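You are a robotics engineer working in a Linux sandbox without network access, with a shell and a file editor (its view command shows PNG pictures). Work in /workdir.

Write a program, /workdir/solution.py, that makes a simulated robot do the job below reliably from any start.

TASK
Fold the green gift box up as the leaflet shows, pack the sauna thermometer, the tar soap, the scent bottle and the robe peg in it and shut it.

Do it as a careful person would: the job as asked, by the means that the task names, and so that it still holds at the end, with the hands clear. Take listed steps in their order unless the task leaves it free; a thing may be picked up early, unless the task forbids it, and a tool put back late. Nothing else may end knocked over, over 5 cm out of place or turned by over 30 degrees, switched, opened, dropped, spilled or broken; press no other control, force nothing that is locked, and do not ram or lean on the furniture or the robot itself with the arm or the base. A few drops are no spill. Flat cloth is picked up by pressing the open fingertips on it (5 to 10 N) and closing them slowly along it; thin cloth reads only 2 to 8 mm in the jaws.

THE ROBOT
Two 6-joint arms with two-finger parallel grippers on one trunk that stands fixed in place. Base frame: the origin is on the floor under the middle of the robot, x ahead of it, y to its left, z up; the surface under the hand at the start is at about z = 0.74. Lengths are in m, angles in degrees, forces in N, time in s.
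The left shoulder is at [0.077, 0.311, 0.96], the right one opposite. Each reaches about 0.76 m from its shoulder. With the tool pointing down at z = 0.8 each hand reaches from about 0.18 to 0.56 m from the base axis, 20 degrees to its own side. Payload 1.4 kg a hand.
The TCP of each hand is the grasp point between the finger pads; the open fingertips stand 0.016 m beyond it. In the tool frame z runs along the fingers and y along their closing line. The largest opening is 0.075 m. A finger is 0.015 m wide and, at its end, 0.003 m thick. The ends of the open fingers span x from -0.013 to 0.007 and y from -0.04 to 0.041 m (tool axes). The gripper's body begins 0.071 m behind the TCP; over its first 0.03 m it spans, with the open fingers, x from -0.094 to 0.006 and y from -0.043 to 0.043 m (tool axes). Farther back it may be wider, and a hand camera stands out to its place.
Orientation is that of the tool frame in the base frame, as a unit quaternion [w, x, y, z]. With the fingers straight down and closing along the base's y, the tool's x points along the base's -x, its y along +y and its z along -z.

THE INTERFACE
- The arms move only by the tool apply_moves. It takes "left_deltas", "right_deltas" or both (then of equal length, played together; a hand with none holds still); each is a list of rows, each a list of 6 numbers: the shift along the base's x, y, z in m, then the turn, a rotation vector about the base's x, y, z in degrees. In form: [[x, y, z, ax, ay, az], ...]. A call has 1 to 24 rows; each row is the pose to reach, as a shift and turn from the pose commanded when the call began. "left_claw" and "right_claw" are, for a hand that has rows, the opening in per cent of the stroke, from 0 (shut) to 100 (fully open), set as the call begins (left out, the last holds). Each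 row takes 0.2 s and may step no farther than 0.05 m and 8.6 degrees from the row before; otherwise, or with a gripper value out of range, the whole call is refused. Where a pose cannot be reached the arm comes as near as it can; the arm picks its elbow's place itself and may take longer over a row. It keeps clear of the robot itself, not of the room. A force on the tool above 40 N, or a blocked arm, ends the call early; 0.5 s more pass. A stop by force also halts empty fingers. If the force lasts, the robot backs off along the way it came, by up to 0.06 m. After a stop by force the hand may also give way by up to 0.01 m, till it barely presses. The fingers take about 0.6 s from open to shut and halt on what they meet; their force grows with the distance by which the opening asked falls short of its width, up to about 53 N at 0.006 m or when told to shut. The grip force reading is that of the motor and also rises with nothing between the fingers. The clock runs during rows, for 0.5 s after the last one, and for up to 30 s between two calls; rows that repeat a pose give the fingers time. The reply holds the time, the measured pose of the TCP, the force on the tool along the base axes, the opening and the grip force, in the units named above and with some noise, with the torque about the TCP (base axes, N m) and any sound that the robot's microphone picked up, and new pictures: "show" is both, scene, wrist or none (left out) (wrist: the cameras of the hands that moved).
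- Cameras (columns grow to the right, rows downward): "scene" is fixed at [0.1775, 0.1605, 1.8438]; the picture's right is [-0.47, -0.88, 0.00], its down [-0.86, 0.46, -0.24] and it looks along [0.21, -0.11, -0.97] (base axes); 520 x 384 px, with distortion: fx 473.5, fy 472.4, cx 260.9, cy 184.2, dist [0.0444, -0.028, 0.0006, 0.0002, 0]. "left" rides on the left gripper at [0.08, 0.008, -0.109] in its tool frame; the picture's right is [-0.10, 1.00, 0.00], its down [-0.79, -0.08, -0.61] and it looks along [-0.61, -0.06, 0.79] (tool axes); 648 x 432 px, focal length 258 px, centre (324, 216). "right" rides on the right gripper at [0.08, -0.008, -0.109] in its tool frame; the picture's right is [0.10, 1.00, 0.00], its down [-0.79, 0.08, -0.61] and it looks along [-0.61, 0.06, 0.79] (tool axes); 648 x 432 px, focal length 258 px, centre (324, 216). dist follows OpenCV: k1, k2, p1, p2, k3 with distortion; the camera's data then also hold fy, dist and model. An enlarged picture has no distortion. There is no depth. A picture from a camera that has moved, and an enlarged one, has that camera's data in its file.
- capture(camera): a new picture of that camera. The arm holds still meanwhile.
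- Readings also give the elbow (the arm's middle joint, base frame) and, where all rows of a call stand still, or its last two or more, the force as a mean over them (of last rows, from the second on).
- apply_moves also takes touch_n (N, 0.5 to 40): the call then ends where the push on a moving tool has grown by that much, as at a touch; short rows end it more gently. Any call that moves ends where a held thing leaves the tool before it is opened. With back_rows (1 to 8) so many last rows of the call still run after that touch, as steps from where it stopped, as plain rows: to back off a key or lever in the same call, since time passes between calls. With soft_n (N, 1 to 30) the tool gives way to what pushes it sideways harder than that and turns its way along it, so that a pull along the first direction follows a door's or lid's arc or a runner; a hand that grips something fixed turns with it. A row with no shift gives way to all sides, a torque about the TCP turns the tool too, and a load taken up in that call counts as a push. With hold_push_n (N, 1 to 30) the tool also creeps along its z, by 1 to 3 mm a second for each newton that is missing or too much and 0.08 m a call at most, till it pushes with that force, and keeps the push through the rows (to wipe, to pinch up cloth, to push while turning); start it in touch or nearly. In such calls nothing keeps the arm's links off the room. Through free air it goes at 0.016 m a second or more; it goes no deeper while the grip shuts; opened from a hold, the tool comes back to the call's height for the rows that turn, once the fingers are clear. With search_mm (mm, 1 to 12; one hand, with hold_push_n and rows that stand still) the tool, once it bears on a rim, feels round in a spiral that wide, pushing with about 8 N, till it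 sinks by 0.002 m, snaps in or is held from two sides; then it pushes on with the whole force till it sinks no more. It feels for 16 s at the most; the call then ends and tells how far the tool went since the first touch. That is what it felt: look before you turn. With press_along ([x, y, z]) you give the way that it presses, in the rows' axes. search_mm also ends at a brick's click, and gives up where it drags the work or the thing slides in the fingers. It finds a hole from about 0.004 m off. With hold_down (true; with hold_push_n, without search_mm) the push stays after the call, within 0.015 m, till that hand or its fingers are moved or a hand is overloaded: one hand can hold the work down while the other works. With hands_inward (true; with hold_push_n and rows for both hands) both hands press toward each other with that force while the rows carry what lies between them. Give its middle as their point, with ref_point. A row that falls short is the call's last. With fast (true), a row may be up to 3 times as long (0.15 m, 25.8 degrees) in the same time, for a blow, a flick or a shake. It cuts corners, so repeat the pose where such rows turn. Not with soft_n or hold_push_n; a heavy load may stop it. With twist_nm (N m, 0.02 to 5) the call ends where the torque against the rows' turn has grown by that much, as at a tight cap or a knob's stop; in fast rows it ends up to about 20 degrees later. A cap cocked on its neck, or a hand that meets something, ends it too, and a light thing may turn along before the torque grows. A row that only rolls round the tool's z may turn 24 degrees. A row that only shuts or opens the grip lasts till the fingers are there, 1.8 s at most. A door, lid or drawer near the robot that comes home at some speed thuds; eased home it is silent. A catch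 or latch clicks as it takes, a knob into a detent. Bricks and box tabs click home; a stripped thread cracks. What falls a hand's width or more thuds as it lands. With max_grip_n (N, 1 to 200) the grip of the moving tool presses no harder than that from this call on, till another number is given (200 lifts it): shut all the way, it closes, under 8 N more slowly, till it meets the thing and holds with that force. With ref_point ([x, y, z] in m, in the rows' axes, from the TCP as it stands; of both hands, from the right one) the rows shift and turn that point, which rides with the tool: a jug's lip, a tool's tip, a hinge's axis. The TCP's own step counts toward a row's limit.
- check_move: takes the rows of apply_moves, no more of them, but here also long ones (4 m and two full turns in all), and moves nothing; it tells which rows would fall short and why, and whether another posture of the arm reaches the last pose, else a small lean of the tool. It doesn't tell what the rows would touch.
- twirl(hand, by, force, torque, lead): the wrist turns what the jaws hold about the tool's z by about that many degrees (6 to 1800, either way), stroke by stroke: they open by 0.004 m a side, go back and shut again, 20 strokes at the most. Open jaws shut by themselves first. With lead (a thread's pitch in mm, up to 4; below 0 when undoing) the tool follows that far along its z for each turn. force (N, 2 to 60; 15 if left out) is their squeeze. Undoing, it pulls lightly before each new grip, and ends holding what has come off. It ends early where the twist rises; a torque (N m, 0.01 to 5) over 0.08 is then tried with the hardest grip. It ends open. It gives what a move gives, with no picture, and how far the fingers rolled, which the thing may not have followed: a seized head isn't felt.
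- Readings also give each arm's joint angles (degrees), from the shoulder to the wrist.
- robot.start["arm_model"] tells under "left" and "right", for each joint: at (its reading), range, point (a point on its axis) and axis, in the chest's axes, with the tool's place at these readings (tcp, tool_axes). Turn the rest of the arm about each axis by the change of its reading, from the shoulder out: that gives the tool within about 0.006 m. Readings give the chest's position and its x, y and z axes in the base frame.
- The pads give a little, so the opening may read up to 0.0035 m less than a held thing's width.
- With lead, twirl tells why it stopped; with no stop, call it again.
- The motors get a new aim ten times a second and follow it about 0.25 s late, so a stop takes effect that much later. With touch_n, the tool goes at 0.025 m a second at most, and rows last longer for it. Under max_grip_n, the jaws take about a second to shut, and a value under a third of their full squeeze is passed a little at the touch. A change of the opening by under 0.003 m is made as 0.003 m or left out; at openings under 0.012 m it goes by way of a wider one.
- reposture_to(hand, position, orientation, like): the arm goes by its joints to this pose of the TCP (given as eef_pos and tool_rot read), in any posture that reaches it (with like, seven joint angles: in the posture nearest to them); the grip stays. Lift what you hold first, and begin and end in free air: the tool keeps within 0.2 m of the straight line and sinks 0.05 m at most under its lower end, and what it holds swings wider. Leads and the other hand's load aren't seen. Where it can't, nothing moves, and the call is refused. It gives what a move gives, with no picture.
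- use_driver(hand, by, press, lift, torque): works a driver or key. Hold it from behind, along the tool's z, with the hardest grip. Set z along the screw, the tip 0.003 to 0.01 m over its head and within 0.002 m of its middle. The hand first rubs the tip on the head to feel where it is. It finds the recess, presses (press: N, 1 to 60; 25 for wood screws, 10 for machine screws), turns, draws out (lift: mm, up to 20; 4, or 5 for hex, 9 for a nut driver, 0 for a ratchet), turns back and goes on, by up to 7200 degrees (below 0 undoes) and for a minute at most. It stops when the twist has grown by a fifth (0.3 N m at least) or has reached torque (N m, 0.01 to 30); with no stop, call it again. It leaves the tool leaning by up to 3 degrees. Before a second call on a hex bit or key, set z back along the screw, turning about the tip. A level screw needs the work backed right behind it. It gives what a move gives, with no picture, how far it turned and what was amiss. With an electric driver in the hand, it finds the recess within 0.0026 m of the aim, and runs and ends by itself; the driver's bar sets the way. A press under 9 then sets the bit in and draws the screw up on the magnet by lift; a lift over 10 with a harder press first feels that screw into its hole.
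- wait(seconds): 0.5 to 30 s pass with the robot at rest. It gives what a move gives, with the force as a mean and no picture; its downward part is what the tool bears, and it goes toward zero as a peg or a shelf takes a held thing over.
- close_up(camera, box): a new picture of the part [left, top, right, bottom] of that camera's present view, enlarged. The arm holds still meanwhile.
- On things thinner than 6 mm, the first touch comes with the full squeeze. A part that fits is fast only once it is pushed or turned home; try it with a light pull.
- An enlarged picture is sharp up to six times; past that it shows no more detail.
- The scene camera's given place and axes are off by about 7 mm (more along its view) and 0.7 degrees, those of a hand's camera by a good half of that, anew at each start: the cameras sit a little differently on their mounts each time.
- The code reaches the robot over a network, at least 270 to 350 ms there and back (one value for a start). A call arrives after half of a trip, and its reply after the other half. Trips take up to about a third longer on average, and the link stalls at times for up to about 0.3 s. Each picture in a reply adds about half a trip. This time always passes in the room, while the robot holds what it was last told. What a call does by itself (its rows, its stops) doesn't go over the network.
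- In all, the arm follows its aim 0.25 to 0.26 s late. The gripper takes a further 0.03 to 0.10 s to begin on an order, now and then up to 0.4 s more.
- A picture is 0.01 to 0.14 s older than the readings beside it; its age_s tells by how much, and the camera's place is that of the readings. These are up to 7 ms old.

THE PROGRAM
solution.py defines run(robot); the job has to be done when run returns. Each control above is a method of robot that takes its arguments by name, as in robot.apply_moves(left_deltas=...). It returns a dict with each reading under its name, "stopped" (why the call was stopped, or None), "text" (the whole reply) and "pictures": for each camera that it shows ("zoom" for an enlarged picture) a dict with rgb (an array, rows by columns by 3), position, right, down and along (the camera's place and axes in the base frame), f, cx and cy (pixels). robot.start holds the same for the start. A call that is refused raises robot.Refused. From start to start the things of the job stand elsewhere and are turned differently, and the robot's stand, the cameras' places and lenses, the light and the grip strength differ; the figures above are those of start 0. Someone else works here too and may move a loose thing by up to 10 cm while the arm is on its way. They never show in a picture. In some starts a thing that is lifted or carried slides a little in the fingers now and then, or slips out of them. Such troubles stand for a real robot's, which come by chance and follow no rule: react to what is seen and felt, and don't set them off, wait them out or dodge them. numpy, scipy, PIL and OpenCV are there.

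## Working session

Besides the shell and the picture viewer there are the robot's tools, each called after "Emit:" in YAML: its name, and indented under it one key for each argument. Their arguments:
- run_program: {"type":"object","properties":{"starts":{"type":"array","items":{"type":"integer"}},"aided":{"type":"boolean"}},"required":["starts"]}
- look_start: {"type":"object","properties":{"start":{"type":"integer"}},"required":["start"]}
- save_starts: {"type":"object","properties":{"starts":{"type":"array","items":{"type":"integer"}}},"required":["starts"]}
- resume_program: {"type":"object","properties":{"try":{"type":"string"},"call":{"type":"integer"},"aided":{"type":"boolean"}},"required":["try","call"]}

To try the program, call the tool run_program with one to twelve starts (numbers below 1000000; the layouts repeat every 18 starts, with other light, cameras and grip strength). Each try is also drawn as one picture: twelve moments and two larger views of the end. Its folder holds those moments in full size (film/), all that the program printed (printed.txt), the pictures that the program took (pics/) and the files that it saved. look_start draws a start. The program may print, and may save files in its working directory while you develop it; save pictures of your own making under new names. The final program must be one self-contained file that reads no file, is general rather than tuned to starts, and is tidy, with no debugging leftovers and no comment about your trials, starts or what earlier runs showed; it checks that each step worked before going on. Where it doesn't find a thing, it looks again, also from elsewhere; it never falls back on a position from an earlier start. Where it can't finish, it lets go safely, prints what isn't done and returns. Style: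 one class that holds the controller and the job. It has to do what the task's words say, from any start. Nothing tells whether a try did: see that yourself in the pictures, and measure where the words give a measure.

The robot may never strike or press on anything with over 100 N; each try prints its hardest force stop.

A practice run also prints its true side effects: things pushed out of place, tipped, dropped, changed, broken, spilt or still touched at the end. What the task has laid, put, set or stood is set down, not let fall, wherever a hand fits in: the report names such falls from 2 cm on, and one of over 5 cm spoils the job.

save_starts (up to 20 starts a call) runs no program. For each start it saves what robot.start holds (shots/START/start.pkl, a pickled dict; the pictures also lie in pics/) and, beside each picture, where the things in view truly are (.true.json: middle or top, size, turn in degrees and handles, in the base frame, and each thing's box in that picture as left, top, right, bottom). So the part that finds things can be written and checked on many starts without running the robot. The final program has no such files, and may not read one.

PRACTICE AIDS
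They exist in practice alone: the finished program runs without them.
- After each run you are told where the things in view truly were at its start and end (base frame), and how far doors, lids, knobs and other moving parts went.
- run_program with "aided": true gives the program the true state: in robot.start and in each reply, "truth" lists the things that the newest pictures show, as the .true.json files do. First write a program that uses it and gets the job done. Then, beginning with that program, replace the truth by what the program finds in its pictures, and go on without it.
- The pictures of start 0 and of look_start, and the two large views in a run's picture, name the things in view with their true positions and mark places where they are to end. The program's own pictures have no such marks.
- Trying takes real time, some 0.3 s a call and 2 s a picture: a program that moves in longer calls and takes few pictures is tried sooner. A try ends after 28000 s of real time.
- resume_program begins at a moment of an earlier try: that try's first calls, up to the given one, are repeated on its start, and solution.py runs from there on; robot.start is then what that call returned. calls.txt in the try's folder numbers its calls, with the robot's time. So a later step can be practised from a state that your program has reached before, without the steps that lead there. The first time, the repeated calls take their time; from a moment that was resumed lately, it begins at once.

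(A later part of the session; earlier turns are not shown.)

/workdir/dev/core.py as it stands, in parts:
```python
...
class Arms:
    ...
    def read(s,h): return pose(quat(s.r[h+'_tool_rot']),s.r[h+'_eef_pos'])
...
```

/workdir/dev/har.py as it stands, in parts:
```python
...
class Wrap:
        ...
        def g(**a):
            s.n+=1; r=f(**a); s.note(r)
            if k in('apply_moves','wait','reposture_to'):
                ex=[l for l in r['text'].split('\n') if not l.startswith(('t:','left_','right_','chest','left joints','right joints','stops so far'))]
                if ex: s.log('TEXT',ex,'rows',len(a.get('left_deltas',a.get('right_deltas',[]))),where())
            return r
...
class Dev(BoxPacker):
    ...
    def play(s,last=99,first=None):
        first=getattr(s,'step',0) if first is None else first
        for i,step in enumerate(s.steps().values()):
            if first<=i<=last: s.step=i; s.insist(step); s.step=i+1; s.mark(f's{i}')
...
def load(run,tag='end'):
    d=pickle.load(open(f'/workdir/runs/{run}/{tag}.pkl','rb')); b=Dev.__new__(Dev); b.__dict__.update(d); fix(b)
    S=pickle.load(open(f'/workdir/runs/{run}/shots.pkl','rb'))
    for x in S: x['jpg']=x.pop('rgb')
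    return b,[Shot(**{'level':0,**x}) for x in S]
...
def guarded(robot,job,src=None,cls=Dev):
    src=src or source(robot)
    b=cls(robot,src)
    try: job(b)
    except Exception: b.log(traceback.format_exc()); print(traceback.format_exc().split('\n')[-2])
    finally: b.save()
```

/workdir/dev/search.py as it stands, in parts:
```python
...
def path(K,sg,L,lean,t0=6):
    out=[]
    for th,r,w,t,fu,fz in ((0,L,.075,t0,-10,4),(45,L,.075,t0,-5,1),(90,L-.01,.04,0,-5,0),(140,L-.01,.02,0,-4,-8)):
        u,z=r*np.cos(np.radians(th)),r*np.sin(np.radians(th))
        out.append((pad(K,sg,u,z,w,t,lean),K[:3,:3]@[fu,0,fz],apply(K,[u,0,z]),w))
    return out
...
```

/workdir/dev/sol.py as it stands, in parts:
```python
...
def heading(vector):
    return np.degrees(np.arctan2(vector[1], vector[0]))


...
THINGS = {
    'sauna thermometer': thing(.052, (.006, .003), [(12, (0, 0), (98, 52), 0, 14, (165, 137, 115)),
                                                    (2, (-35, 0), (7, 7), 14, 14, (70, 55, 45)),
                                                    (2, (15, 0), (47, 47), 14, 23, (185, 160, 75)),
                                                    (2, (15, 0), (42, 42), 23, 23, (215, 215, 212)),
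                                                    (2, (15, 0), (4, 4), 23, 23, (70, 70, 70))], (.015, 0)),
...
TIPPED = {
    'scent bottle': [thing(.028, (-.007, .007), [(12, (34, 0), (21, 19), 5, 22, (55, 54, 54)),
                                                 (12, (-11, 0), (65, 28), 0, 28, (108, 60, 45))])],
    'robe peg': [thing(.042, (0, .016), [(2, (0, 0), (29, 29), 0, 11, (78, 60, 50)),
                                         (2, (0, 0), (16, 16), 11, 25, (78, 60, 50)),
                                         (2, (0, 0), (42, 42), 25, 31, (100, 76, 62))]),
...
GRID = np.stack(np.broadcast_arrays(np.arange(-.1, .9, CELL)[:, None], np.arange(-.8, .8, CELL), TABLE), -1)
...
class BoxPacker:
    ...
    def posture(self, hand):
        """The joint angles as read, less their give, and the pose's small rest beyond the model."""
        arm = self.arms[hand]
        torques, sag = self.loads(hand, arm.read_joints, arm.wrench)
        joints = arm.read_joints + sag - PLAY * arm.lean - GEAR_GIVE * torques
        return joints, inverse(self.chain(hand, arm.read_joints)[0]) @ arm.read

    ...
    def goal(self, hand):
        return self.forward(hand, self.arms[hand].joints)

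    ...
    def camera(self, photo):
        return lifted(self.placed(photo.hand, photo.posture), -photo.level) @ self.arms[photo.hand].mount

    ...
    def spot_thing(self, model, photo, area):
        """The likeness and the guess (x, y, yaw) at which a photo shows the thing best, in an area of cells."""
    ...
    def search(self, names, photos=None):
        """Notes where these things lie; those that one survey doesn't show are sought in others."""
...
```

```bash
cd /workdir && cat dev/har.py; cat tools/lg tools/sm tools/st; cat src/10_head.py | sed -n 40,330p
```

```text
"""development harness: logging, truth, checkpoints"""
import sys, pickle, time, os, traceback
sys.path.insert(0,'/workdir/dev')
from sol import *
np.set_printoptions(precision=4,suppress=True,linewidth=200,formatter={'int':str})
TN={'front wall':'front wall','wall top':'wall top','inner wall':'inner wall','back wall':'back wall','lid':'lid','lid flap':'flap'}
for a,b in (('right','near'),('left','far')):
    for k in ('side','front ear','back ear'): TN[f'{a} {k}']=f'{b} {k}'
    TN[f'{a} lid wing']=f'{b} wing'
def short(k): return 'front' if k=='front wall' else ''.join(w[0] for w in k.split()) if ' ' in k else k
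class Wrap:
    def __init__(s,robot): s._r=robot; s.n=0; s.start=robot.start; s.Refused=robot.Refused; s.truth={}; s.fresh=set(); s.f=open('log.txt','w'); s.t=robot.start.get('t',0); s.note(robot.start)
    def note(s,r):
        T=r.get('truth') or []
        if T: s.fresh=set()
        for t in T: k=t['name'].replace('green gift box ',''); s.truth[k]=t; s.fresh.add(k)
        s.t=r.get('t',s.t)
    def log(s,*a): print(f'[{s.n} {s.t:.0f}s]',*a,file=s.f,flush=True)
    def __getattr__(s,k):
        f=getattr(s._r,k)
        def g(**a):
            s.n+=1; r=f(**a); s.note(r)
            if k in('apply_moves','wait','reposture_to'):
                ex=[l for l in r['text'].split('\n') if not l.startswith(('t:','left_','right_','chest','left joints','right joints','stops so far'))]
                if ex: s.log('TEXT',ex,'rows',len(a.get('left_deltas',a.get('right_deltas',[]))),where())
            return r
        return g
def where(): return '>'.join(f'{f.name}:{f.lineno}' for f in traceback.extract_stack() if f.filename.endswith('sol.py') and f.name not in('send','move','go','run','attempt','insist'))
class Dev(BoxPacker):
    def __init__(s,robot,src=None):
        w=Wrap(robot); s.shots=[]; s.W=np.eye(4)
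        if src:
            d=pickle.load(open(f'/workdir/runs/{src}.pkl','rb')); w.n=d.pop('_n'); t=d.pop('_truth'); t.update(w.truth); w.truth=t
            s.__dict__.update(d); s.robot=w; fix(s)
        else: super().__init__(w)
    def log(s,*a): s.robot.log(*a)
    def mark(s,tag):
        d={k:v for k,v in s.__dict__.items() if k not in('robot','shots')}; d['models']={k:SimpleNamespace(width=v.width,top=v.top,parts=[0]*len(v.parts)) for k,v in s.models.items()}; d['_n']=s.robot.n; d['_truth']=s.robot.truth
        d['reply']={k:v for k,v in s.reply.items() if k!='pictures'}
        pickle.dump(d,open(tag+'.pkl','wb')); s.log('MARK',tag)
    def tangles(s):
        o={}
        for k,v in TN.items():
            if s.mirrored: v=v.replace('near','@').replace('far','near').replace('@','far')
            if k in s.robot.truth: o[v]=s.robot.truth[k]['now']
        return o
    def tbox(s,raw=False):
        T=s.robot.truth; b=T['green gift box']; ang={v:T[k]['now'] for k,v in TN.items() if k in T}; F=panel_frames(ang)
        P=[[0,0]];Q=[b['centre'][:2]]; B=on_table(*b['centre'][:2],b['yaw'])
        for k,v in TN.items():
            if k in s.robot.fresh and 'ear' not in k and 'wing' not in k:
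                P.append(apply(F[v],PANELS[v].pivot)[:2]); Q.append(T[k]['pivot'][:2])
        if len(P)>2:
            P=np.array(P);Q=np.array(Q); p=P-P.mean(0);q=Q-Q.mean(0); a=heading([(p*q).sum(),(p[:,0]*q[:,1]-p[:,1]*q[:,0]).sum()])
            B=on_table(*(Q.mean(0)-rotation(Z*a)[:2,:2]@P.mean(0)),a)
        if s.mirrored: B=MIRROR@B@np.diag([-1.,1,1,1])
        return B if raw else s.W@B
    def tthing(s,k):
        t=s.robot.truth[k]; T=pose(rotation(Z*t['yaw']),t['centre'])
        return s.W@s.flip@T@s.flip
    def align(s): s.W=s.box@inverse(s.tbox(True)); s.log('align',s.W[:2,3]*1000,round(heading(s.W[:,0]),2))
    def photo(s,hand,level=0):
        p=super().photo(hand,level); aided=bool(s.robot.truth)
        s.shots.append(dict(level=level,hand=hand,rgb=cv2.imencode('.jpg',np.clip(p.rgb+.5,0,255).astype(np.uint8),[cv2.IMWRITE_JPEG_QUALITY,97,cv2.IMWRITE_JPEG_SAMPLING_FACTOR,cv2.IMWRITE_JPEG_SAMPLING_FACTOR_444])[1],posture=p.posture,where=where(),n=s.robot.n,cam=s.camera(p),box=s.box,angles=dict(s.angles),loose=list(s.loose),
            goal=s.goal(hand),tip=s.tip(hand),dq=p.posture[0]+s.arms[hand].offset-s.arms[hand].joints,lean=s.arms[hand].lean,width=s.arms[hand].width,
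            **(dict(tbox=s.tbox(True),tangles=s.tangles(),truth=dict(s.robot.truth),fresh=set(s.robot.fresh)) if aided else {})))
        return p
    USE_TRUTH=False
    def state(s,a=None):
        a=a or s.tangles(); B=s.tbox()
        return f"box {B[0,3]:.3f},{B[1,3]:.3f},{heading(B[:,0])%360:.0f} "+' '.join(f'{short(k)}={v:.0f}' for k,v in a.items() if abs(v)>.5)
    def trace(s,tag):
        if s.robot.truth: s.log(tag,s.state(),'e',*[((s.tip(h)-s.goal(h))[:3,3]@s.box[:3,:3]*1000).round().astype(int) for h in (L,R)])
    watch=None
    def send(s,paths,options):
        try: super().send(paths,options)
        finally:
            if 'travel' not in where():
                w=where().split('>'); w=(['dev:0']+[x for x in w if x and not x.startswith(('go_front','step','<lambda','achieve','hold_down','lift_off'))])[-1]; extra=''
                if s.robot.truth and s.box is not None:
                    a=s.tangles(); old=getattr(s,'was',{}); s.was=a
                    extra=' '.join(f'{short(k)}={v:.0f}' for k,v in a.items() if abs(v-old.get(k,0))>1.5 or k in (s.watch or ()))+' b'+str((inverse(s.box)@s.tbox())[:2,3].__mul__(1000).round().astype(int))
                s.log('~',w[:4]+w.split(':')[1][-2:],extra,*[f"{h[0]}{((s.tip(h)-s.goal(h))[:3,3]@s.box[:3,:3]*1000).round().astype(int)}w{s.arms[h].width*1000:.0f}F{np.linalg.norm(s.reply[s.arms[h].name+'_contact_force']):.0f}" for h in paths if s.box is not None])
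    def note(s,t): s.log('TROUBLE',t,'|','>'.join(f'{f.name}:{f.lineno}' for f in traceback.extract_tb(t.__traceback__)))
    def calibrate(s,photos,most):
        r=super().calibrate(photos,most); e=np.sort(s.last_errors); s.log('cal',len(e),r,e[[len(e)//2,-2,-1]].round(1))
        if s.robot.truth: s.align()
        return r
    clicks=0; loose=[]
    def measure(s,photos,names):
        before=s.box; super().measure(photos,names); aided=bool(s.robot.truth)
        if not aided:
            if names!=(): s.log('seen',f"{s.box[0,3]:.3f},{s.box[1,3]:.3f},{heading(s.box[:,0])%360:.0f}",' '.join(f'{short(k)}={v:.0f}' for k,v in s.angles.items() if k in names))
            return
        d=inverse(s.tbox())@s.box; a=s.tangles(); e=f'{d[0,3]*1000:.0f},{d[1,3]*1000:.0f},{heading(d[:,0]):.1f}'
        if names==():
            if np.linalg.norm(d[:2,3])>.004: s.log('check err',e)
            if s.USE_TRUTH: s.box=s.tbox()
            return
        last=getattr(s,'shown',{}); s.shown=a; B=s.tbox()
        s.log(f'seen {B[0,3]:.3f},{B[1,3]:.3f},{heading(B[:,0])%360:.0f} e{e}',' '.join(f'{short(k)}={v:.0f}'+(f'({s.angles[k]-v:+.0f})' if abs(s.angles[k]-v)>2.5 else '') for k,v in a.items() if k in names and (abs(v-last.get(k,0))>2 or abs(s.angles[k]-v)>3.5)))
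        if s.USE_TRUTH: s.box=s.tbox(); s.angles.update(a)
    def find_thing(s,name,photos,*around):
        F=super().find_thing(name,photos,*around); e=''
        if F is not None and name in s.robot.truth: d=inverse(s.tthing(name))@F; e=f"err {d[0,3]*1000:.0f},{d[1,3]*1000:.0f},{heading(d[:,0]):.0f} at {F[0,3]:.2f},{F[1,3]:.2f} tilt {s.robot.truth[name]['tilt']}"
        s.log('thing',name[-6:],len(photos),f'{s.last_score:.2f}',e,*[f'LIE{i+1}' for i,m in enumerate(TIPPED.get(name,[])) if m is s.models[name]]); return F
    def slip(s,name,hand,grip):
        v=super().slip(name,hand,grip); s.log('slip',round(s.last_score,2),(v@s.box[:3,:3]*1000).round(1)); return v
    def play(s,last=99,first=None):
        first=getattr(s,'step',0) if first is None else first
        for i,step in enumerate(s.steps().values()):
            if first<=i<=last: s.step=i; s.insist(step); s.step=i+1; s.mark(f's{i}')
    def save(s):
        s.mark('end')
        pickle.dump(s.shots,open('shots.pkl','wb'))
def fix(b):
    b.__dict__.setdefault('fumbled',set()); b.models={k:next((m for m in TIPPED.get(k,[]) if m.width==v.width and m.top==v.top and len(m.parts)==len(v.parts)),THINGS[k]) for k,v in getattr(b,'models',THINGS).items()}
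    for p in getattr(b,'overview',[]): p.__dict__.setdefault('level',0)
    for a in b.arms.values(): a.limits[2,0]=LEAST_ELBOW
class Shot(SimpleNamespace):
    def __getattr__(s,k):
        if k!='rgb': raise AttributeError(k)
        s.rgb=cv2.imdecode(s.jpg,1).astype(np.float32); return s.rgb
def load(run,tag='end'):
    d=pickle.load(open(f'/workdir/runs/{run}/{tag}.pkl','rb')); b=Dev.__new__(Dev); b.__dict__.update(d); fix(b)
    S=pickle.load(open(f'/workdir/runs/{run}/shots.pkl','rb'))
    for x in S: x['jpg']=x.pop('rgb')
    return b,[Shot(**{'level':0,**x}) for x in S]
def source(robot):
    import glob,re
    t=robot.start['t']
    if t<1: return None
    for f in sorted(glob.glob('/workdir/runs/*/log.txt'))[::-1]:
        for m in list(re.finditer(r'^\[\d+ (\d+)s\] MARK (\w+)',open(f).read(),re.M))[::-1]:
            if abs(int(m[1])-t)<3:
                p=f[14:-7]+m[2]; r=pickle.load(open(f'/workdir/runs/{p}.pkl','rb'))['reply']
                if all(np.abs(np.subtract(r[k],robot.start[k])).max()<.002 for k in('left_eef_pos','right_eef_pos')): return p
    raise Exception('no checkpoint')
def guarded(robot,job,src=None,cls=Dev):
    src=src or source(robot)
    b=cls(robot,src)
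    try: job(b)
    except Exception: b.log(traceback.format_exc()); print(traceback.format_exc().split('\n')[-2])
    finally: b.save()
#!/bin/bash
# lg [run prefix] : compact logs of the last run
r=${1:-$(ls /workdir/runs | tail -1 | cut -c1-3)}
for d in /workdir/runs/${r}*; do echo "== $(basename $d)"; grep -v "^  \|Traceback\|^$\| align \|MARK\|${T:-\] ~ }" $d/log.txt | sed 's/array//g; s/achieve:[0-9]*>//g; s/<lambda>:[0-9]*>//g; s/>go:[0-9]*//; s/>move:[0-9]*>send:[0-9]*//; s/out of reach, approached as far as the arm can: //' | grep -v "${V:-ZZZZ}" | cut -c1-${W:-200} | tail -${N:-70}; grep MARK $d/log.txt | sed 's/\[\([0-9]*\) .*MARK \(.*\)/\2@\1/' | tr '\n' ' '; echo; done
#!/bin/bash
# sm [run prefix] : one-glance summary
r=${1:-$(ls /workdir/runs | tail -1 | cut -c1-3)}
for d in /workdir/runs/${r}*; do echo "== $(basename $d) $(grep MARK $d/log.txt | sed 's/\[\([0-9]*\) .*MARK \(.*\)/\2@\1/' | tr '\n' ' ')"; grep "TROUBLE\|Unfinished\|Error\|thud\|crack" $d/log.txt | grep -v "^  " | sed 's/achieve:[0-9]*>//g; s/attempt:[0-9]*>//g; s/<lambda>:[0-9]*>//g; s/>go:[0-9]*//; s/>move:[0-9]*>send:[0-9]*//; s/; the commanded pose is now the measured one//' | cut -c1-${W:-170} | head -${N:-8}; done
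#!/usr/bin/env python3
"""st RUN.. : calls per step, outliers starred"""
import re,glob,sys,numpy as np
def steps(f):
    m=[(int(a),b) for a,b in re.findall(r'^\[(\d+) \d+s\] MARK s(\d+)',open(f).read(),re.M)]
    o=np.full(19,-1); last=0
    for n,s in m: o[int(s)]=n-last; last=n
    return o
ref=np.array([steps(f) for p in ('124','127','129','130','134') for f in glob.glob(f'/workdir/runs/{p}_*/log.txt')])
med=np.array([np.median(c[c>=0]) for c in ref.T])
print('median    ',' '.join(f'{m:4.0f}' for m in med))
for p in sys.argv[1:]:
    for f in sorted(glob.glob(f'/workdir/runs/{p}_*/log.txt')):
        o=steps(f); print(f.split('/')[3].replace('start','')[:10].ljust(10),' '.join(f'{v:3d}'+('*' if v>m*1.5+18 else ' ') for v,m in zip(o,med)))
    frame = np.eye(4)
    frame[:3, :3], frame[:3, 3] = turn, place
    return frame


def shift(x, y, z):
    return pose(place=(x, y, z))


def about(point, axis, angle):
    turn = rotation(axis * angle)
    return pose(turn, point - turn @ point)


def inverse(frame):
    return pose(frame[:3, :3].T, -frame[:3, :3].T @ frame[:3, 3])


def apply(frame, points):
    return np.asarray(points, float) @ frame[:3, :3].T + frame[:3, 3]


def blend(start, end, part):
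    turn = rotation(rotvec(end @ inverse(start)) * part) @ start[:3, :3]
    return pose(turn, start[:3, 3] * (1 - part) + end[:3, 3] * part)


def apart(a, b):
    """The distance and the angle between two poses."""
    return np.linalg.norm(a[:3, 3] - b[:3, 3]), np.linalg.norm(rotvec(a @ inverse(b)))


def heading(vector):
    return np.degrees(np.arctan2(vector[1], vector[0]))


def on_table(x, y, yaw):
    return pose(rotation(Z * yaw), (x, y, TABLE))


def tool(place, yaw=0, tilt=0, toward=0):
    """Fingers down, turned by yaw, then tilted so that they point toward the given heading."""
    sin, cos = sincos(toward)
    return pose(rotation([sin * tilt, -cos * tilt, 0]) @ rotation(Z * yaw) @ np.diag([-1., 1, -1]), place)


def pushing(frame, force, point=None, torque=0):
    """An aim for a hand: a pose with the wrench that the hand is to exert there."""
    lever = np.zeros(3) if point is None else point - frame[:3, 3]
    return frame, np.r_[force, np.cross(lever, force) + torque]


def lifted(frame, height):
    return shift(0, 0, height) @ frame


def to_block(points, low, high):
    """How far points lie outside a block."""
    outside = np.maximum(low - points, points - high)
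    return np.linalg.norm(np.maximum(outside, 0), axis=-1) + np.minimum(outside.max(-1), 0)


def project(points):
    """Pixels of points that are given in a hand camera's frame."""
    return CENTRE + FOCAL * points[..., :2] / np.maximum(points[..., 2:], 1e-3)


def in_picture(pixels, border=2):
    return ((pixels > border) & (pixels < 2 * CENTRE - border)).all(-1)


def sample(image, pixels):
    spots = (pixels - .5).astype(np.float32).reshape(len(pixels), -1, 2)
    values = cv2.remap(image, spots, None, cv2.INTER_LINEAR, borderMode=cv2.BORDER_REPLICATE)
    return values.reshape(pixels.shape[:-1] + image.shape[2:])


def greenness(rgb):
    return (rgb[..., 1] - rgb[..., 0]) / (rgb[..., 1] + rgb[..., 0] + 12)


def warmth(rgb):
    return (rgb[..., 0] - rgb[..., 2]) / (rgb[..., 0] + rgb[..., 2] + 12)


def cells(points):
    """Row and column of the table's cells at these places."""
    return tuple(np.round((np.asarray(points)[..., :2] - GRID[0, 0, :2]) / CELL).astype(int).clip(0, [249, 399]).T)


def blank_panels():
    """The blank's panels: parent, a point on the crease, the crease's axis and the outline."""
    def mirrored(outline):
        return [(-x, y) for x, y in outline][::-1]

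    def whole(half):
        return half + mirrored(half)

    panels = {
        'floor': (None, (0, 0), X, whole([(101.5, -81.5), (101.5, 81.5)])),
        'front wall': ('floor', (0, -81.5), -X, whole([(103.6, -129.6), (103.6, -86), (101.5, -81.5)])),
        'wall top': ('front wall', (0, -129.6), -X, whole([(99.3, -136.3), (99.7, -129.6)])),
        'inner wall': ('wall top', (0, -136.3), -X,
                       whole([(39, -183), (41, -186), (72, -186), (74, -183), (96.5, -183), (99.3, -136.3)])),
        'back wall': ('floor', (0, 81.5), X, whole([(101.5, 81.5), (101.5, 129.7)])),
        'lid': ('back wall', (0, 129.7), X, whole([(97.7, 129.7), (97.7, 282.7)])),
        'flap': ('lid', (0, 282.7), X, whole([(92, 282.7), (80.5, 322.4)]))}
    for sign, end, order in ((1, 'near ', list), (-1, 'far ', mirrored)):
        panels[end + 'side'] = ('floor', (101.5 * sign, 0), -Y * sign,
                                order([(101.5, -79), (150, -79), (150, 79), (101.5, 79)]))
        panels[end + 'front ear'] = (end + 'side', (0, -78.2), -X, order(
            [(105.2, -138.6), (138.4, -138.6), (148.2, -119.5), (148.2, -79), (105.2, -79)]))
        panels[end + 'back ear'] = (end + 'side', (0, 78.2), X, order(
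            [(105, 79), (148.2, 79), (148.2, 114.5), (138, 133.7), (105, 133.7)]))
        panels[end + 'wing'] = ('lid', (97.2 * sign, 0), -Y * sign, order(
            [(97.7, 136.3), (105, 137.5), (113, 142.5), (121, 151), (129, 163.5), (137.2, 179.5),
             (137.2, 261), (97.7, 276)]))
    return {name: SimpleNamespace(parent=parent, pivot=np.r_[np.divide(pivot, 1000), CARD / 2], axis=axis,
                                  outline=np.divide(outline, 1000))
            for name, (parent, pivot, axis, outline) in panels.items()}


def panel_frames(angles):
    """Where each panel lies in the box frame with its creases folded by the given angles."""
    frames = {None: np.eye(4)}
    for name, panel in PANELS.items():
        frames[name] = frames[panel.parent] @ about(panel.pivot, panel.axis, angles.get(name, 0))
    return frames


def panel_rims():
    """Points along every panel's outline: the panel's number, the place and the direction."""
    rims = []
    for number, panel in enumerate(PANELS.values()):
        for start, end in zip(panel.outline, np.roll(panel.outline, -1, 0)):
            count = max(1, int(np.linalg.norm(end - start) / .003))
            rims += [(number, np.r_[start + (end - start) * (index + .5) / count, 0], np.r_[unit(end - start), 0])
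                     for index in range(count)]
    return map(np.array, zip(*rims))


def panel_polygons():
    """Each panel's face, and the quadrangles of its cut edges."""
    polygons = []
    for name, panel in PANELS.items():
        face = np.pad(panel.outline, ((0, 0), (0, 1)))
        edges = np.stack([face, np.roll(face, -1, 0)], 1)
        for other in PANELS.values():
            if other is panel or other.parent == name:
                edges = edges[np.abs(np.cross(edges - other.pivot, other.axis)[..., 2]).max(1) > .001]
        polygons.append((face, np.concatenate([edges, edges[:, ::-1] + Z * CARD], 1)))
    return polygons


def tones(rgb):
    """Lightness and two hues, weighted for matching."""
    return np.stack([np.log(rgb.mean(-1) + 20), 4 * greenness(rgb), 2 * warmth(rgb)], -1).astype(np.float32)


def stencil(shape, middle, size):
    """A mask over SPOTS of a round (2) or square (12) shape, or of lettering; lengths are in mm."""
    if not isinstance(shape, str):
        return np.float32((((SPOTS - middle) * 2 / size) ** shape).sum(-1) < 1)
    text = cv2.putText(np.zeros((60, 400), np.uint8), shape, (10, 45), cv2.FONT_HERSHEY_SIMPLEX, 1, 1, 4)
    left, top, *extent = cv2.boundingRect(text)
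    return sample(cv2.blur(np.float32(text), (3, 3)), ((SPOTS - middle) / size * [1, -1] + .5) * extent + [left, top])


def thing(width, grip, parts, dial=None):
    """A thing: the width and the spot (x, z) where it is gripped, its parts, and the middle of its dial.

    Each part has a shape, a middle and a size, its lowest and its highest level in mm, and a colour.
    """
    extent = np.max([[*np.abs(middle) + np.divide(size, 2), high] for _, middle, size, _, high, _ in parts], 0) / 1000
    return SimpleNamespace(width=width, grip=np.array([grip[0], 0, grip[1]]), extent=extent, top=extent[2],
                           radius=np.linalg.norm(extent[:2]), round=extent[0] == extent[1], dial=dial,
                           parts=[(stencil(*part[:3]), *part[3:]) for part in parts])


def wheel(along, hub, diameter, thickness, colour):
    """The parts of a disc that stands on its rim and leans a little; hub is the level of its middle."""
    return [(12, (0, along + .2 * rise), (np.sqrt(diameter ** 2 - 4 * rise ** 2), thickness),
             hub + rise - diameter / 14, round(hub + rise + diameter / 14), colour)
            for rise in np.arange(-3, 4) * diameter / 7]


def looks(model, eye, spacing):
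    """How a thing on wood looks from an eye in its frame: an image, and points on it and round it.

    The image lies in the plane of the thing's top. Each point has its spot in the image and its place.
    """
    shadow = cv2.GaussianBlur(np.max([part[0] for part in model.parts], 0), (0, 0), 6)
    image, levels = np.zeros((*shadow.shape, 3), np.float32), np.zeros_like(shadow)
    for level in range(round(model.top * 1000) + 1):
        scale = (eye[2] - model.top) / (eye[2] - level / 1000)
        warp = np.c_[np.eye(2) * scale, (1 - scale) * (eye[:2] * 1000 - SPOTS[0, 0])]
        if level == 0:
            image += (1 - .5 * cv2.warpAffine(shadow, warp, shadow.shape))[..., None] * WOOD
        for mask, low, high, colour in model.parts:
            if low <= level <= high:
                mask = cv2.warpAffine(mask, warp, mask.shape)
                image += mask[..., None] * (np.float32(colour) * (1 if level == high else .72) - image)
                levels[mask > .5] = level + .1
    gaps, nearest = ndimage.distance_transform_edt(levels == 0, return_indices=True)
    spots = np.arange(40000 // spacing ** 2)[:, None] * [.754878, .56984] % 1 * 199
    cell = tuple(spots[:, ::-1].round().astype(int).T)
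    level = levels[tuple(nearest)][cell][:, None] / 1000
    places = eye[:2] + ((spots + SPOTS[0, 0]) / 1000 - eye[:2]) * (eye[2] - level) / (eye[2] - model.top)
    keep = gaps[cell] < 3 + spacing
    own = gaps[cell][keep] == 0
    return SimpleNamespace(image=tones(image), spots=spots[keep] + .5, points=np.c_[places, level][keep],
                           own=own, weights=np.float32(np.where(own | (model.radius < .035), 1, .2)))


def hand_spheres():
    """Spheres (x, y, z, radius) that cover an open gripper and its camera."""
    fingers = [(x, side * (.0375 + radius), -depth, radius) for side in (1, -1)
               for depth, radius in ((.004, .002), (.02, .004), (.04, .008), (.06, .012))
               for x in np.linspace(.006 - radius, radius - .007 - 1.2 * depth, 2 + int(depth / .02))]
    body = [(x, y, -.095, .018) for x in np.linspace(-.085, -.012, 4) for y in np.linspace(-.042, .042, 4)]
    wrist = [(-.044, 0, z, .034) for z in (-.13, -.155, -.18)]
    camera = [(*CAMERA + Y * y, .022) for y in (-.012, .012)] + [(x, 0, -.15, .012) for x in (0, .025, .05)]
    return np.array(fingers + body + wrist + camera)


TABLE = 0.74
CARD = 0.003
WOOD = (160, 143, 118)
PANELS = blank_panels()
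RIM_PANEL, RIM, RIM_WAY = panel_rims()
POLYGONS = panel_polygons()

SPOTS = np.stack(np.meshgrid(np.arange(200), np.arange(200)), -1) - 99.5
THINGS = {
    'sauna thermometer': thing(.052, (.006, .003), [(12, (0, 0), (98, 52), 0, 14, (165, 137, 115)),
                                                    (2, (-35, 0), (7, 7), 14, 14, (70, 55, 45)),
                                                    (2, (15, 0), (47, 47), 14, 23, (185, 160, 75)),
                                                    (2, (15, 0), (42, 42), 23, 23, (215, 215, 212)),
                                                    (2, (15, 0), (4, 4), 23, 23, (70, 70, 70))], (.015, 0)),
    'tar soap': thing(.045, (0, .007), [(12, (0, 0), (70, 45), 0, 24, (210, 200, 160)),
                                        (12, (0, 0), (66, 46), 0, 7, (75, 60, 52)),
                                        (12, (0, 0), (52, 46), 12, 19, (120, 110, 88)),
                                        (12, (0, -14.5), (70, 14), 24, 24, (60, 47, 42)),
                                        ('TAR', (-18, 7.5), (22, 15), 24, 24, (45, 40, 32)),
                                        ('SOAP', (13, 7.5), (32, 15), 24, 24, (45, 40, 32)),
                                        ('80g', (0, -15), (21, 10), 24, 24, (200, 200, 195))]),
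    'scent bottle': thing(.032, (-.007, .006), [(12, (34, 0), (21, 19), 3, 19, (55, 54, 54)),
                                                (12, (-11, 0), (65, 32), 0, 24, (85, 45, 30)),
                                                (12, (-11.5, 0), (47, 26), 24, 24, (210, 212, 208)),
                                                ('BIRCH', (-12, 3.5), (26, 10), 24, 24, (85, 115, 85))]),
    'robe peg': thing(.028, (0, .016), [(2, (0, 0), (42, 42), 0, 7, (78, 60, 50)),
                                        (2, (0, 0), (16, 16), 7, 19, (78, 60, 50)),
                                        (2, (0, 0), (29, 29), 19, 29, (100, 76, 62))])}

# Other ways in which a thing may lie once it has fallen.
TIPPED = {
    'scent bottle': [thing(.028, (-.007, .007), [(12, (34, 0), (21, 19), 5, 22, (55, 54, 54)),
                                                 (12, (-11, 0), (65, 28), 0, 28, (108, 60, 45))])],
    'robe peg': [thing(.042, (0, .016), [(2, (0, 0), (29, 29), 0, 11, (78, 60, 50)),
                                         (2, (0, 0), (16, 16), 11, 25, (78, 60, 50)),
                                         (2, (0, 0), (42, 42), 25, 31, (100, 76, 62))]),
                 thing(.031, (0, .01), [*wheel(-3, 19, 16, 15, (70, 54, 46)), *wheel(-13, 21, 42, 6, (100, 76, 62)),
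                                        *wheel(9, 16, 30, 12, (100, 76, 62))])]}

STROKE = 0.075
TIP = shift(0, 0, .016)
APEX = np.array([.0063, .0018, .0152])
CAMERA = np.array([.085, 0, -.13])
SPHERES = hand_spheres()
MIRROR = np.diag([1., -1, 1, 1])
MOUNT = {L: pose(rotation([-28.43, -31.37, 91.74]), (.08, .008, -.1092))}
MOUNT[R] = MIRROR @ MOUNT[L] @ np.diag([-1., 1, 1, 1])
FOCAL, CENTRE = 257.6, np.array([324., 216.])
SIDE, OTHER = {L: 1, R: -1}, {L: R, R: L}
PLATFORM = np.array([[-.2, -.44, .8], [.16, .44, .85]])
SHOULDER = {hand: np.array([.06, .3 * side, TABLE]) for hand, side in SIDE.items()}

# The joints: which readings they are, their give in degrees per N m (motor, and gears beyond the
# reading), their friction band and play, and their droop, in degrees.
JOINTS = [0, 1, 3, 4, 5, 6]
MOTOR_GIVE = np.degrees(1 / np.array([80, 80, 80, 10, 10, 10]))
GEAR_GIVE = np.array([.02, .02, .02, .7, .7, .7])
BAND = np.array([.25, .85, .45, .42, .45, .42])
PLAY = np.array([.15, .06, .04, .04, .07, .05])
DROOP = np.array([0, .15, 0, 0, 0, 0])

# An arm that is stretched farther than this follows badly and misreads its force.
LEAST_ELBOW = 30

# The leaflet as a block in its own frame (x through its thickness, y along its foot, z up its face), how
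# far it leans back, and what it shows in rows across its face: the height, the colour and the places.
```

```bash
cd /workdir && grep -n "def " src/30_see.py; python3 - <<'E'
import re
s=open('/workdir/src/30_see.py').read()
for n in ['blank_photos','calibrate','survey','steep']:
    m=re.search(r'    def %s\(.*?(?=\n    (def|@|#) )'%n,s,re.S)
    print(m.group(0))
E
```

```text
5:    def drawn(view, angles):
16:    def rim_pixels(view, angles, numbers, points):
22:    def outline(self, view, angles):
34:    def edge_strengths(photo, pixels, normals, steps):
46:    def fit(self, photos, scene, spread, most):
68:            def misses(guess):
82:    def fit_blank(self, photo, box, most=60):
86:        def scene(values):
93:    def from_above(self, photo, image, height=0):
100:    def steep(self, photo):
105:    def unhidden(self, photo):
118:    def share(self, photos, colour, height=0):
129:    def find_leaflet(self, photos):
144:    def map_table(self, photos):
158:    def footprint(box, angles, names=PANELS):
167:    def survey(self, further=False):
178:    def find_blank(self, photos):
200:    def sight_fingertips(self, hand):
218:    def blank_photos(self, hand, count, chance):
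242:    def calibrate(self, photos, most):
253:        def misses(scaled):
268:        def slopes(scaled):
277:    def evidence(self, photo):
285:    def measure(self, photos, names):
293:        def state(values):
297:        def cover(values):
302:        def climb(values, steps, ways):
309:        def scene(changes):
314:        def scan(values, *groups):
321:        def settle(values):
335:    def check_box(self, hand):
343:    def observe(self):
345:        def view(hand, x, y, yaws):
    def blank_photos(self, hand, count, chance):
        """Photos of the flat blank from varied postures of one arm."""
        photos, side = [], SIDE[hand]
        spots = (tool(apply(self.box, [0, y, .07]), -60 * side, tilt, -60 * side)
                 for tilt in (0, 20, 40) for y in (.07, .15, 0, .22, -.05, .28))
        self.travel({hand: next((spot for spot in spots if self.reaches(hand, spot, .03)), self.rest(hand))},
                    {hand: STROKE}, hold=2)
        self.sight_fingertips(hand)
        for _ in range(3000):
            place = apply(self.box, chance.uniform([-.13, -.12, .07], [.13, .22, .13]))
            goal = tool(place, chance.uniform(-135, 45) * side, chance.uniform(0, 35), chance.uniform(0, 360))
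            if place[1] * side < -.12 or not self.reaches(hand, goal, .035):
                continue
            view = inverse(goal @ inverse(TIP) @ self.arms[hand].mount) @ self.box
            pixels = self.outline(view, {})[2]
            if (pixels[:, 1] < 230).sum() < 170:
                continue
            if self.attempt(partial(self.travel, {hand: goal}, {hand: 0}, hold=2)):
                photos.append(self.photo(hand))
            if len(photos) == count:
                break
        self.park(hand)
        return photos

    def calibrate(self, photos, most):
        """Finds the joints' offsets, the cameras' mounts, the arms' bases and the blank's pose.

        Gives how many of the photos then agree.
        """
        box = self.box
        photos = [photo for photo in photos if self.fit_blank(photo, box, most) > 80]
        spread = np.r_[np.tile(np.repeat([2.5, .0045, .45, .005], [6, 3, 3, 3]), 2), .05, .05, 10]
        least = np.diag(np.repeat([.0005, .09], 3) ** 2)
        whiten = [np.linalg.inv(np.linalg.cholesky(.3 * photo.doubt + least)) for photo in photos]

        def misses(scaled):
            values = scaled * spread
            self.box = box @ pose(rotation(Z * values[32]), (*values[30:32], 0))
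            parts = [scaled]
            for hand, own in ((L, values[:15]), (R, values[15:30])):
                arm = self.arms[hand]
                arm.joints = arm.joints + own[:6] - arm.offset
                arm.offset, arm.base = own[:6], shift(*own[12:])
                arm.mount = MOUNT[hand] @ pose(rotation(own[9:12]), own[6:9])
                parts.append((project(apply(inverse(arm.mount), arm.apexes)) - arm.sights).ravel() / .26)
            for photo, weights in zip(photos, whiten):
                error = photo.view @ inverse(self.box) @ self.camera(photo)
                parts.append(weights @ np.r_[error[:3, 3], rotvec(error)])
            return np.concatenate(parts)

        def slopes(scaled):
            return np.array([misses(scaled + step) - misses(scaled - step) for step in np.eye(33) * .01]).T / .02

        best = least_squares(misses, np.zeros(33), slopes, loss='soft_l1', max_nfev=40)
        errors = np.abs(misses(best.x)[41:]).reshape(-1, 6).max(1)
        return (errors < 10).sum()

    def survey(self, further=False):
        """Photos of the whole table from both hands; further ones are taken from elsewhere."""
        photos = []
        for x, y, yaw, tilt in SURVEYS[further]:
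            goals = {hand: tool([x, y * side, TABLE + .26], yaw * side, tilt, yaw * side)
                     for hand, side in SIDE.items()}
            goals = {hand: goal if self.reaches(hand, goal) else self.rest(hand) for hand, goal in goals.items()}
            self.travel(goals, {L: 0, R: 0}, hold=2)
            photos += [self.photo(L), self.photo(R)]
        return photos

    def steep(self, photo):
        """The cells on which a photo looks down steeply."""
        eye = self.camera(photo)[:3, 3]
        return eye[2] - TABLE > .48 * np.linalg.norm(eye - GRID, axis=2)
```

```bash
cd /workdir && cat > solution.py <<'E'
import sys; sys.path.insert(0,'/workdir/dev')
from har import *
def run(robot): guarded(robot, lambda b:b.play(1))
E
```

```text
(no output)
```

Emit:
run_program:
  starts: [421]
  aided: true

```text
start 421: the program ran to its end; ended at 430 s after 169 calls; force stops 0; side effects: none; picture: runs/150_start421/film.png
truly, at the start (base frame, m): green gift box middle [0.347, 0.041, 0.741], turned -173.0 degrees; sauna thermometer middle [0.426, 0.404, 0.752], turned -173.0 degrees; green gift box inside top [0.347, 0.04, 0.743], turned -173.0 degrees; tar soap middle [0.325, 0.31, 0.752], turned -125.0 degrees; scent bottle middle [0.332, -0.353, 0.752], turned 179.0 degrees; robe peg middle [0.576, -0.272, 0.755], turned 136.0 degrees; green gift box inner wall middle [0.328, 0.2, 0.741], turned to -0.0 degrees (shut 90.0, open 0.0); green gift box wall top middle [0.331, 0.174, 0.741], turned to -0.0 degrees (shut 90.0, open 0.0); green gift box front wall middle [0.334, 0.146, 0.741], turned to -0.0 degrees (shut 90.0, open 0.0); green gift box left front ear middle [0.459, 0.162, 0.741], turned to -0.0 degrees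 (shut 90.0, open 0.0); green gift box right front ear middle [0.21, 0.134, 0.741], turned to -0.0 degrees (shut 90.0, open 0.0); green gift box left side middle [0.471, 0.056, 0.741], turned to 0.0 degrees (shut 90.0, open 0.0); green gift box lid flap middle [0.381, -0.259, 0.741], turned to 0.0 degrees (shut 90.0, open 0.0); green gift box right side middle [0.222, 0.027, 0.741], turned to 0.0 degrees (shut 90.0, open 0.0); leaflet middle [0.672, 0.061, 0.873], turned -79.0 degrees; green gift box back wall middle [0.359, -0.064, 0.741], turned to -0.0 degrees (shut 90.0, open 0.0)
truly, at the end (base frame, m): green gift box middle [0.347, 0.041, 0.741], turned -173.0 degrees; sauna thermometer middle [0.414, 0.429, 0.752], turned -158.0 degrees; green gift box inside top [0.347, 0.04, 0.743], turned -173.0 degrees; tar soap middle [0.325, 0.31, 0.752], turned -125.0 degrees; scent bottle middle [0.332, -0.353, 0.752], turned 179.0 degrees; robe peg middle [0.574, -0.272, 0.755], turned 137.0 degrees; green gift box lid flap middle [0.381, -0.259, 0.741], turned to 0.0 degrees (shut 90.0, open 0.0); green gift box inner wall middle [0.328, 0.2, 0.741], turned to -0.0 degrees (shut 90.0, open 0.0); green gift box wall top middle [0.331, 0.174, 0.741], turned to -0.0 degrees (shut 90.0, open 0.0); green gift box right lid wing middle [0.256, -0.18, 0.741], turned to 0.0 degrees (shut 90.0, open 0.0); green gift box lid middle [0.37, -0.164, 0.741], turned to 0.0 degrees (shut 90.0, open 0.0); green gift box front wall middle [0.334, 0.146, 0.741], turned to -0.0 degrees (shut 90.0, open 0.0); green gift box left front ear middle [0.459, 0.162, 0.741], turned to -0.0 degrees (shut 90.0, open 0.0); green gift box right front ear middle [0.21, 0.134, 0.741], turned to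 -0.0 degrees (shut 90.0, open 0.0); green gift box left lid wing middle [0.485, -0.153, 0.741], turned to 0.0 degrees (shut 90.0, open 0.0); green gift box right back ear middle [0.234, -0.078, 0.741], turned to 0.0 degrees (shut 90.0, open 0.0)
truly, parts that move: green gift box inner wall turns from 90 (shut) to 0 (open) degrees: -0 at the start, -0 to -0 on the way, -0 at the end; green gift box wall top turns from 90 (shut) to 0 (open) degrees: -0 at the start, -0 to -0 on the way, -0 at the end; green gift box front wall turns from 90 (shut) to 0 (open) degrees: -0 at the start, -0 to -0 on the way, -0 at the end; green gift box left front ear turns from 90 (shut) to 0 (open) degrees: -0 at the start, -0 to -0 on the way, -0 at the end; green gift box right front ear turns from 90 (shut) to 0 (open) degrees: -0 at the start, -0 to -0 on the way, -0 at the end; green gift box left side turns from 90 (shut) to 0 (open) degrees: 0 at the start, 0 to 0 on the way, 0 at the end; green gift box lid flap turns from 90 (shut) to 0 (open) degrees: 0 at the start, 0 to 0 on the way, 0 at the end; green gift box right side turns from 90 (shut) to 0 (open) degrees: 0 at the start, 0 to 0 on the way, 0 at the end
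sol.Unfinished: the robe peg is in the way
```

```bash
cd /workdir && cp bak/solution_run149.py solution.py; T=ZZZ N=80 W=170 tools/lg
```

```text
== 150_start421
[64 141s] cal 20 12 [  4.7  86.3 132.4]
[64 141s] cal 20 20 [2.3 3.6 5.4]
[64 141s] cal 20 20 [2.4 3.4 3.6]
[64 141s] thing ometer 10 0.90 err 1,-5,1 at 0.41,0.41 tilt 0
[64 141s] thing r soap 10 0.92 err -3,-4,-0 at 0.31,0.32 tilt 0
[64 141s] thing bottle 10 0.88 err -1,3,0 at 0.32,-0.36 tilt 0
[64 141s] thing be peg 10 0.83 err -3,1,-136 at 0.57,-0.27 tilt 0
[66 174s] thing ometer 1 0.92 err -1,-4,0 at 0.41,0.41 tilt 0
[68 178s] thing ometer 1 0.92 err -2,-4,0 at 0.41,0.41 tilt 0
[69 183s] ~ carr06  b[0 0] l[2 1 -2]w75F5
[70 185s] ~ carr10  b[0 0] l[2 1 -3]w52F1
[71 187s] ~ carr16  b[0 0] l[2 1 0]w52F2
[73 190s] slip 0.83 [-0.5 -4.   0. ]
[74 192s] ~ set_38  b[0 0] l[1 0 -1]w52F1
[75 194s] ~ set_42  b[0 0] l[3 1 -1]w52F4
[76 195s] ~ set_43  b[0 0] l[3 1 -1]w60F5
[77 198s] ~ set_44  b[0 0] l[1 1 1]w60F2
[79 200s] thing ometer 1 0.91 err -2,-5,-0 at 0.40,0.44 tilt 0
[81 207s] thing be peg 1 0.79 err -6,-0,-136 at 0.57,-0.27 tilt 0
[83 211s] thing be peg 1 0.76 err -9,-1,-136 at 0.57,-0.27 tilt 0
[84 214s] ~ carr06  b[0 0] r[0 -2 2]w54F2
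[85 216s] ~ carr10  b[0 0] r[5 -3 -9]w40F5
[85 216s] TROUBLE the robe peg is not in the fingers | attempt:1957>carry:1412
[86 217s] ~ let_02  b[0 0] l[2 0 1]w74F3
[87 219s] ~ let_05  b[0 0] l[1 0 0]w74F2
[88 220s] ~ let_02  b[0 0] r[5 -3 -9]w60F9
[89 222s] ~ let_05  b[0 0] r[2 -2 -1]w60F3
[94 234s] thing be peg 1 0.78 err -9,-2,-137 at 0.57,-0.27 tilt 0
[96 241s] thing be peg 1 0.80 err -4,-2,138 at 0.57,-0.27 tilt 0 LIE2
[98 248s] thing be peg 1 0.80 err -9,-0,-137 at 0.57,-0.28 tilt 0
[100 255s] thing be peg 1 0.81 err -4,-1,140 at 0.57,-0.27 tilt 0 LIE2
[102 262s] thing be peg 1 0.79 err -9,-1,-137 at 0.57,-0.27 tilt 0
[102 262s] TROUBLE the robe peg is seen in another place each time | attempt:1957>bring:1479
[103 265s] ~ let_02  b[0 0] l[1 -1 -2]w74F1
[104 266s] ~ let_05  b[0 0] l[1 -2 0]w74F2
[105 267s] ~ let_02  b[0 0] r[1 0 1]w75F7
[106 269s] ~ let_05  b[0 0] r[-2 1 3]w75F10
[111 280s] thing be peg 1 0.80 err -3,-1,138 at 0.57,-0.27 tilt 0 LIE2
[113 286s] thing be peg 1 0.78 err -9,-1,-137 at 0.57,-0.28 tilt 0
[115 294s] thing be peg 1 0.80 err -3,-2,139 at 0.57,-0.27 tilt 0 LIE2
[117 300s] thing be peg 1 0.78 err -9,-1,-137 at 0.57,-0.28 tilt 0
[117 300s] TROUBLE the robe peg is seen in another place each time | attempt:1957>bring:1479
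[118 303s] ~ let_02  b[0 0] l[1 -1 -2]w74F2
[119 305s] ~ let_05  b[0 0] l[2 -2 0]w74F3
[120 306s] ~ let_02  b[0 0] r[1 -1 0]w75F9
[121 308s] ~ let_05  b[0 0] r[-14 3 8]w75F9
[126 318s] thing be peg 1 0.79 err -3,-1,138 at 0.57,-0.27 tilt 0 LIE2
[128 325s] thing be peg 1 0.80 err -9,-1,-137 at 0.57,-0.28 tilt 0
[130 332s] thing be peg 1 0.80 err -4,-2,139 at 0.57,-0.27 tilt 0 LIE2
[132 338s] thing be peg 1 0.80 err -9,-1,-137 at 0.57,-0.28 tilt 0
[132 338s] TROUBLE the robe peg is seen in another place each time | attempt:1957>bring:1479
[133 341s] ~ let_02  b[0 0] l[2 -2 -2]w74F1
[134 343s] ~ let_05  b[0 0] l[3 -1 0]w74F3
[135 344s] ~ let_02  b[0 0] r[0 -1 1]w75F7
[136 346s] ~ let_05  b[0 0] r[-3 0 4]w75F2
[141 356s] thing be peg 1 0.80 err -4,-1,138 at 0.57,-0.27 tilt 0 LIE2
[143 363s] thing be peg 1 0.79 err -8,-1,-137 at 0.57,-0.27 tilt 0
[145 370s] thing be peg 1 0.80 err -3,-2,139 at 0.57,-0.27 tilt 0 LIE2
[147 377s] thing be peg 1 0.79 err -9,-1,-137 at 0.57,-0.28 tilt 0
[147 377s] TROUBLE the robe peg is seen in another place each time | attempt:1957>bring:1479
[148 380s] ~ let_02  b[0 0] l[2 -2 -2]w74F2
[149 382s] ~ let_05  b[0 0] l[2 -1 0]w74F4
[150 383s] ~ let_02  b[0 0] r[0 -1 1]w75F6
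[151 384s] ~ let_05  b[0 0] r[0 -1 0]w75F5
[156 395s] thing be peg 1 0.80 err -3,-1,138 at 0.57,-0.27 tilt 0 LIE2
[158 402s] thing be peg 1 0.79 err -9,-1,-137 at 0.57,-0.27 tilt 0
[160 409s] thing be peg 1 0.80 err -3,-2,138 at 0.57,-0.27 tilt 0 LIE2
[162 416s] thing be peg 1 0.78 err -9,-1,-137 at 0.57,-0.28 tilt 0
[162 416s] TROUBLE the robe peg is seen in another place each time | attempt:1957>bring:1479
[163 419s] ~ let_02  b[0 0] l[1 -2 -1]w74F2
[164 420s] ~ let_05  b[0 0] l[1 -1 1]w74F2
[165 422s] ~ let_02  b[0 0] r[1 1 0]w75F6
[166 423s] ~ let_05  b[0 0] r[1 0 1]w75F3
sol.Unfinished: the robe peg is in the way
s0@64 end@169 
```

```bash
cd /workdir && cat dev/mk.py; cat dev/lies.py | head -60; cat > /tmp/q.py <<'E'
import sys; sys.path.insert(0,'/workdir/dev')
from har import *
b,S=load('150_start421')
name='robe peg'
for p in S:
    if p.n in (81,83,94,96,98,100,111):
        area=np.linalg.norm(GRID-[.57,-.27,.74],axis=2)<.14
        eye=b.camera(p)[:3,3]-[.57,-.27,.74]
        print(p.n,'elev',round(heading([np.linalg.norm(eye[:2]),eye[2]])),[ (round(float(s),3),g.round(3).tolist()) for s,g in (b.spot_thing(m,p,area) for m in [THINGS[name]]+TIPPED[name])])
        print('   q',(p.posture[0]).round(0), 'tilt',round(np.degrees(np.arccos(-p.goal[2,2]))))
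E
python3 /tmp/q.py
```

```text
"""mk.py [final]: joins src/*.py into dev/sol.py (with logging hooks; and solution.py without them if final)"""
import glob,sys
s=''.join(open(f).read() for f in sorted(glob.glob('/workdir/src/*.py')))
if len(sys.argv)>1: open('/workdir/solution.py','w').write(s)
for a,b in (("        return (errors < 10).sum()","self.last_errors = errors; "),
            ("        if score < .68:","self.last_score = score\n        "),
            ("        return np.r_[seen[:2] - due[:2, 3], 0]","self.last_score = score; ")):
    assert a in s,a
    s=s.replace(a,a[:8]+b+a[8:])
open('/workdir/dev/sol.py','w').write(s)
"""lies.py: scores of all lies on photos of tipped (and some upright) things, refined from the true place"""
import sys,glob; sys.path.insert(0,'/workdir/dev')
from har import *
want=sys.argv[1]; ims=[]
for run in ('324','325','326','328','331','332','333'):
    b,S=load('130_start'+run)
    for name in TIPPED:
        if want not in name: continue
        cnt={}
        for x in S:
            if 'look_at' not in x.where or 'search' in x.where or name not in x.truth: continue
            t=x.truth[name]; P=b.W@b.flip@pose(rotation(Z*t['yaw']),t['centre'])@b.flip
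            if np.linalg.norm((x.tip-P)[:2,3])>.08: continue
            cnt[t['tilt']]=cnt.get(t['tilt'],0)+1
            if cnt[t['tilt']]>(3 if t['tilt'] else 1): continue
            area=np.linalg.norm(GRID[...,:2]-P[:2,3],axis=2)<.02
            out=[b.spot_thing(m,x,area) for m in [THINGS[name]]+TIPPED[name]]
            print(run,x.n,'tilt',t['tilt'],f'h {(x.tip[2,3]-TABLE)*1000:.0f} yaw {heading(P[:,0]):.0f} |',' | '.join(f'{s:.2f} e{np.linalg.norm(g[:2]-P[:2,3])*1000:.0f} y{g[2]:.0f}' for s,g in out),flush=True)
            if 95<t['tilt']<110:
                u,v=project(apply(inverse(x.cam),P[:3,3])); im=np.clip(x.rgb,0,255).astype(np.uint8)
                ims.append(cv2.resize(cv2.getRectSubPix(im,(100,100),(float(u),float(v))),None,fx=4,fy=4,interpolation=cv2.INTER_CUBIC))
if len(ims)>5: cv2.imwrite('/tmp/m.png',np.vstack([np.hstack(ims[i:i+3]) for i in (0,3)])[...,::-1])
81 elev 70 [(0.794, [0.569, -0.273, 0.0]), (0.723, [0.567, -0.266, 0.0]), (0.762, [0.57, -0.271, 185.85])]
   q [-3. 66. 33. 78. 87. 73.] tilt 1
83 elev 66 [(0.762, [0.572, -0.275, 0.0]), (0.707, [0.57, -0.267, 0.0]), (0.803, [0.571, -0.273, 187.95])]
   q [-3. 71. 35. 72. 87. 73.] tilt 0
94 elev 73 [(0.781, [0.571, -0.274, 0.0]), (0.73, [0.569, -0.268, 0.0]), (0.74, [0.572, -0.272, 178.05])]
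   q [-3. 63. 33. 78. 87. 73.] tilt 4
96 elev 61 [(0.782, [0.567, -0.271, 0.0]), (0.747, [0.56, -0.271, 0.0]), (0.827, [0.567, -0.27, 276.45])]
   q [ 2. 55. 54. 54. 89.  3.] tilt 15
98 elev 70 [(0.794, [0.569, -0.275, 0.0]), (0.724, [0.569, -0.268, 0.0]), (0.78, [0.57, -0.273, 176.25])]
   q [-3. 65. 35. 77. 87. 83.] tilt 0
100 elev 61 [(0.789, [0.567, -0.271, 0.0]), (0.748, [0.56, -0.272, 0.0]), (0.837, [0.566, -0.271, 277.35])]
   q [ 2. 55. 54. 54. 88.  3.] tilt 15
111 elev 61 [(0.785, [0.566, -0.272, 0.0]), (0.752, [0.559, -0.272, 0.0]), (0.829, [0.566, -0.271, 275.85])]
   q [ 2. 54. 54. 53. 88.  3.] tilt 15
```

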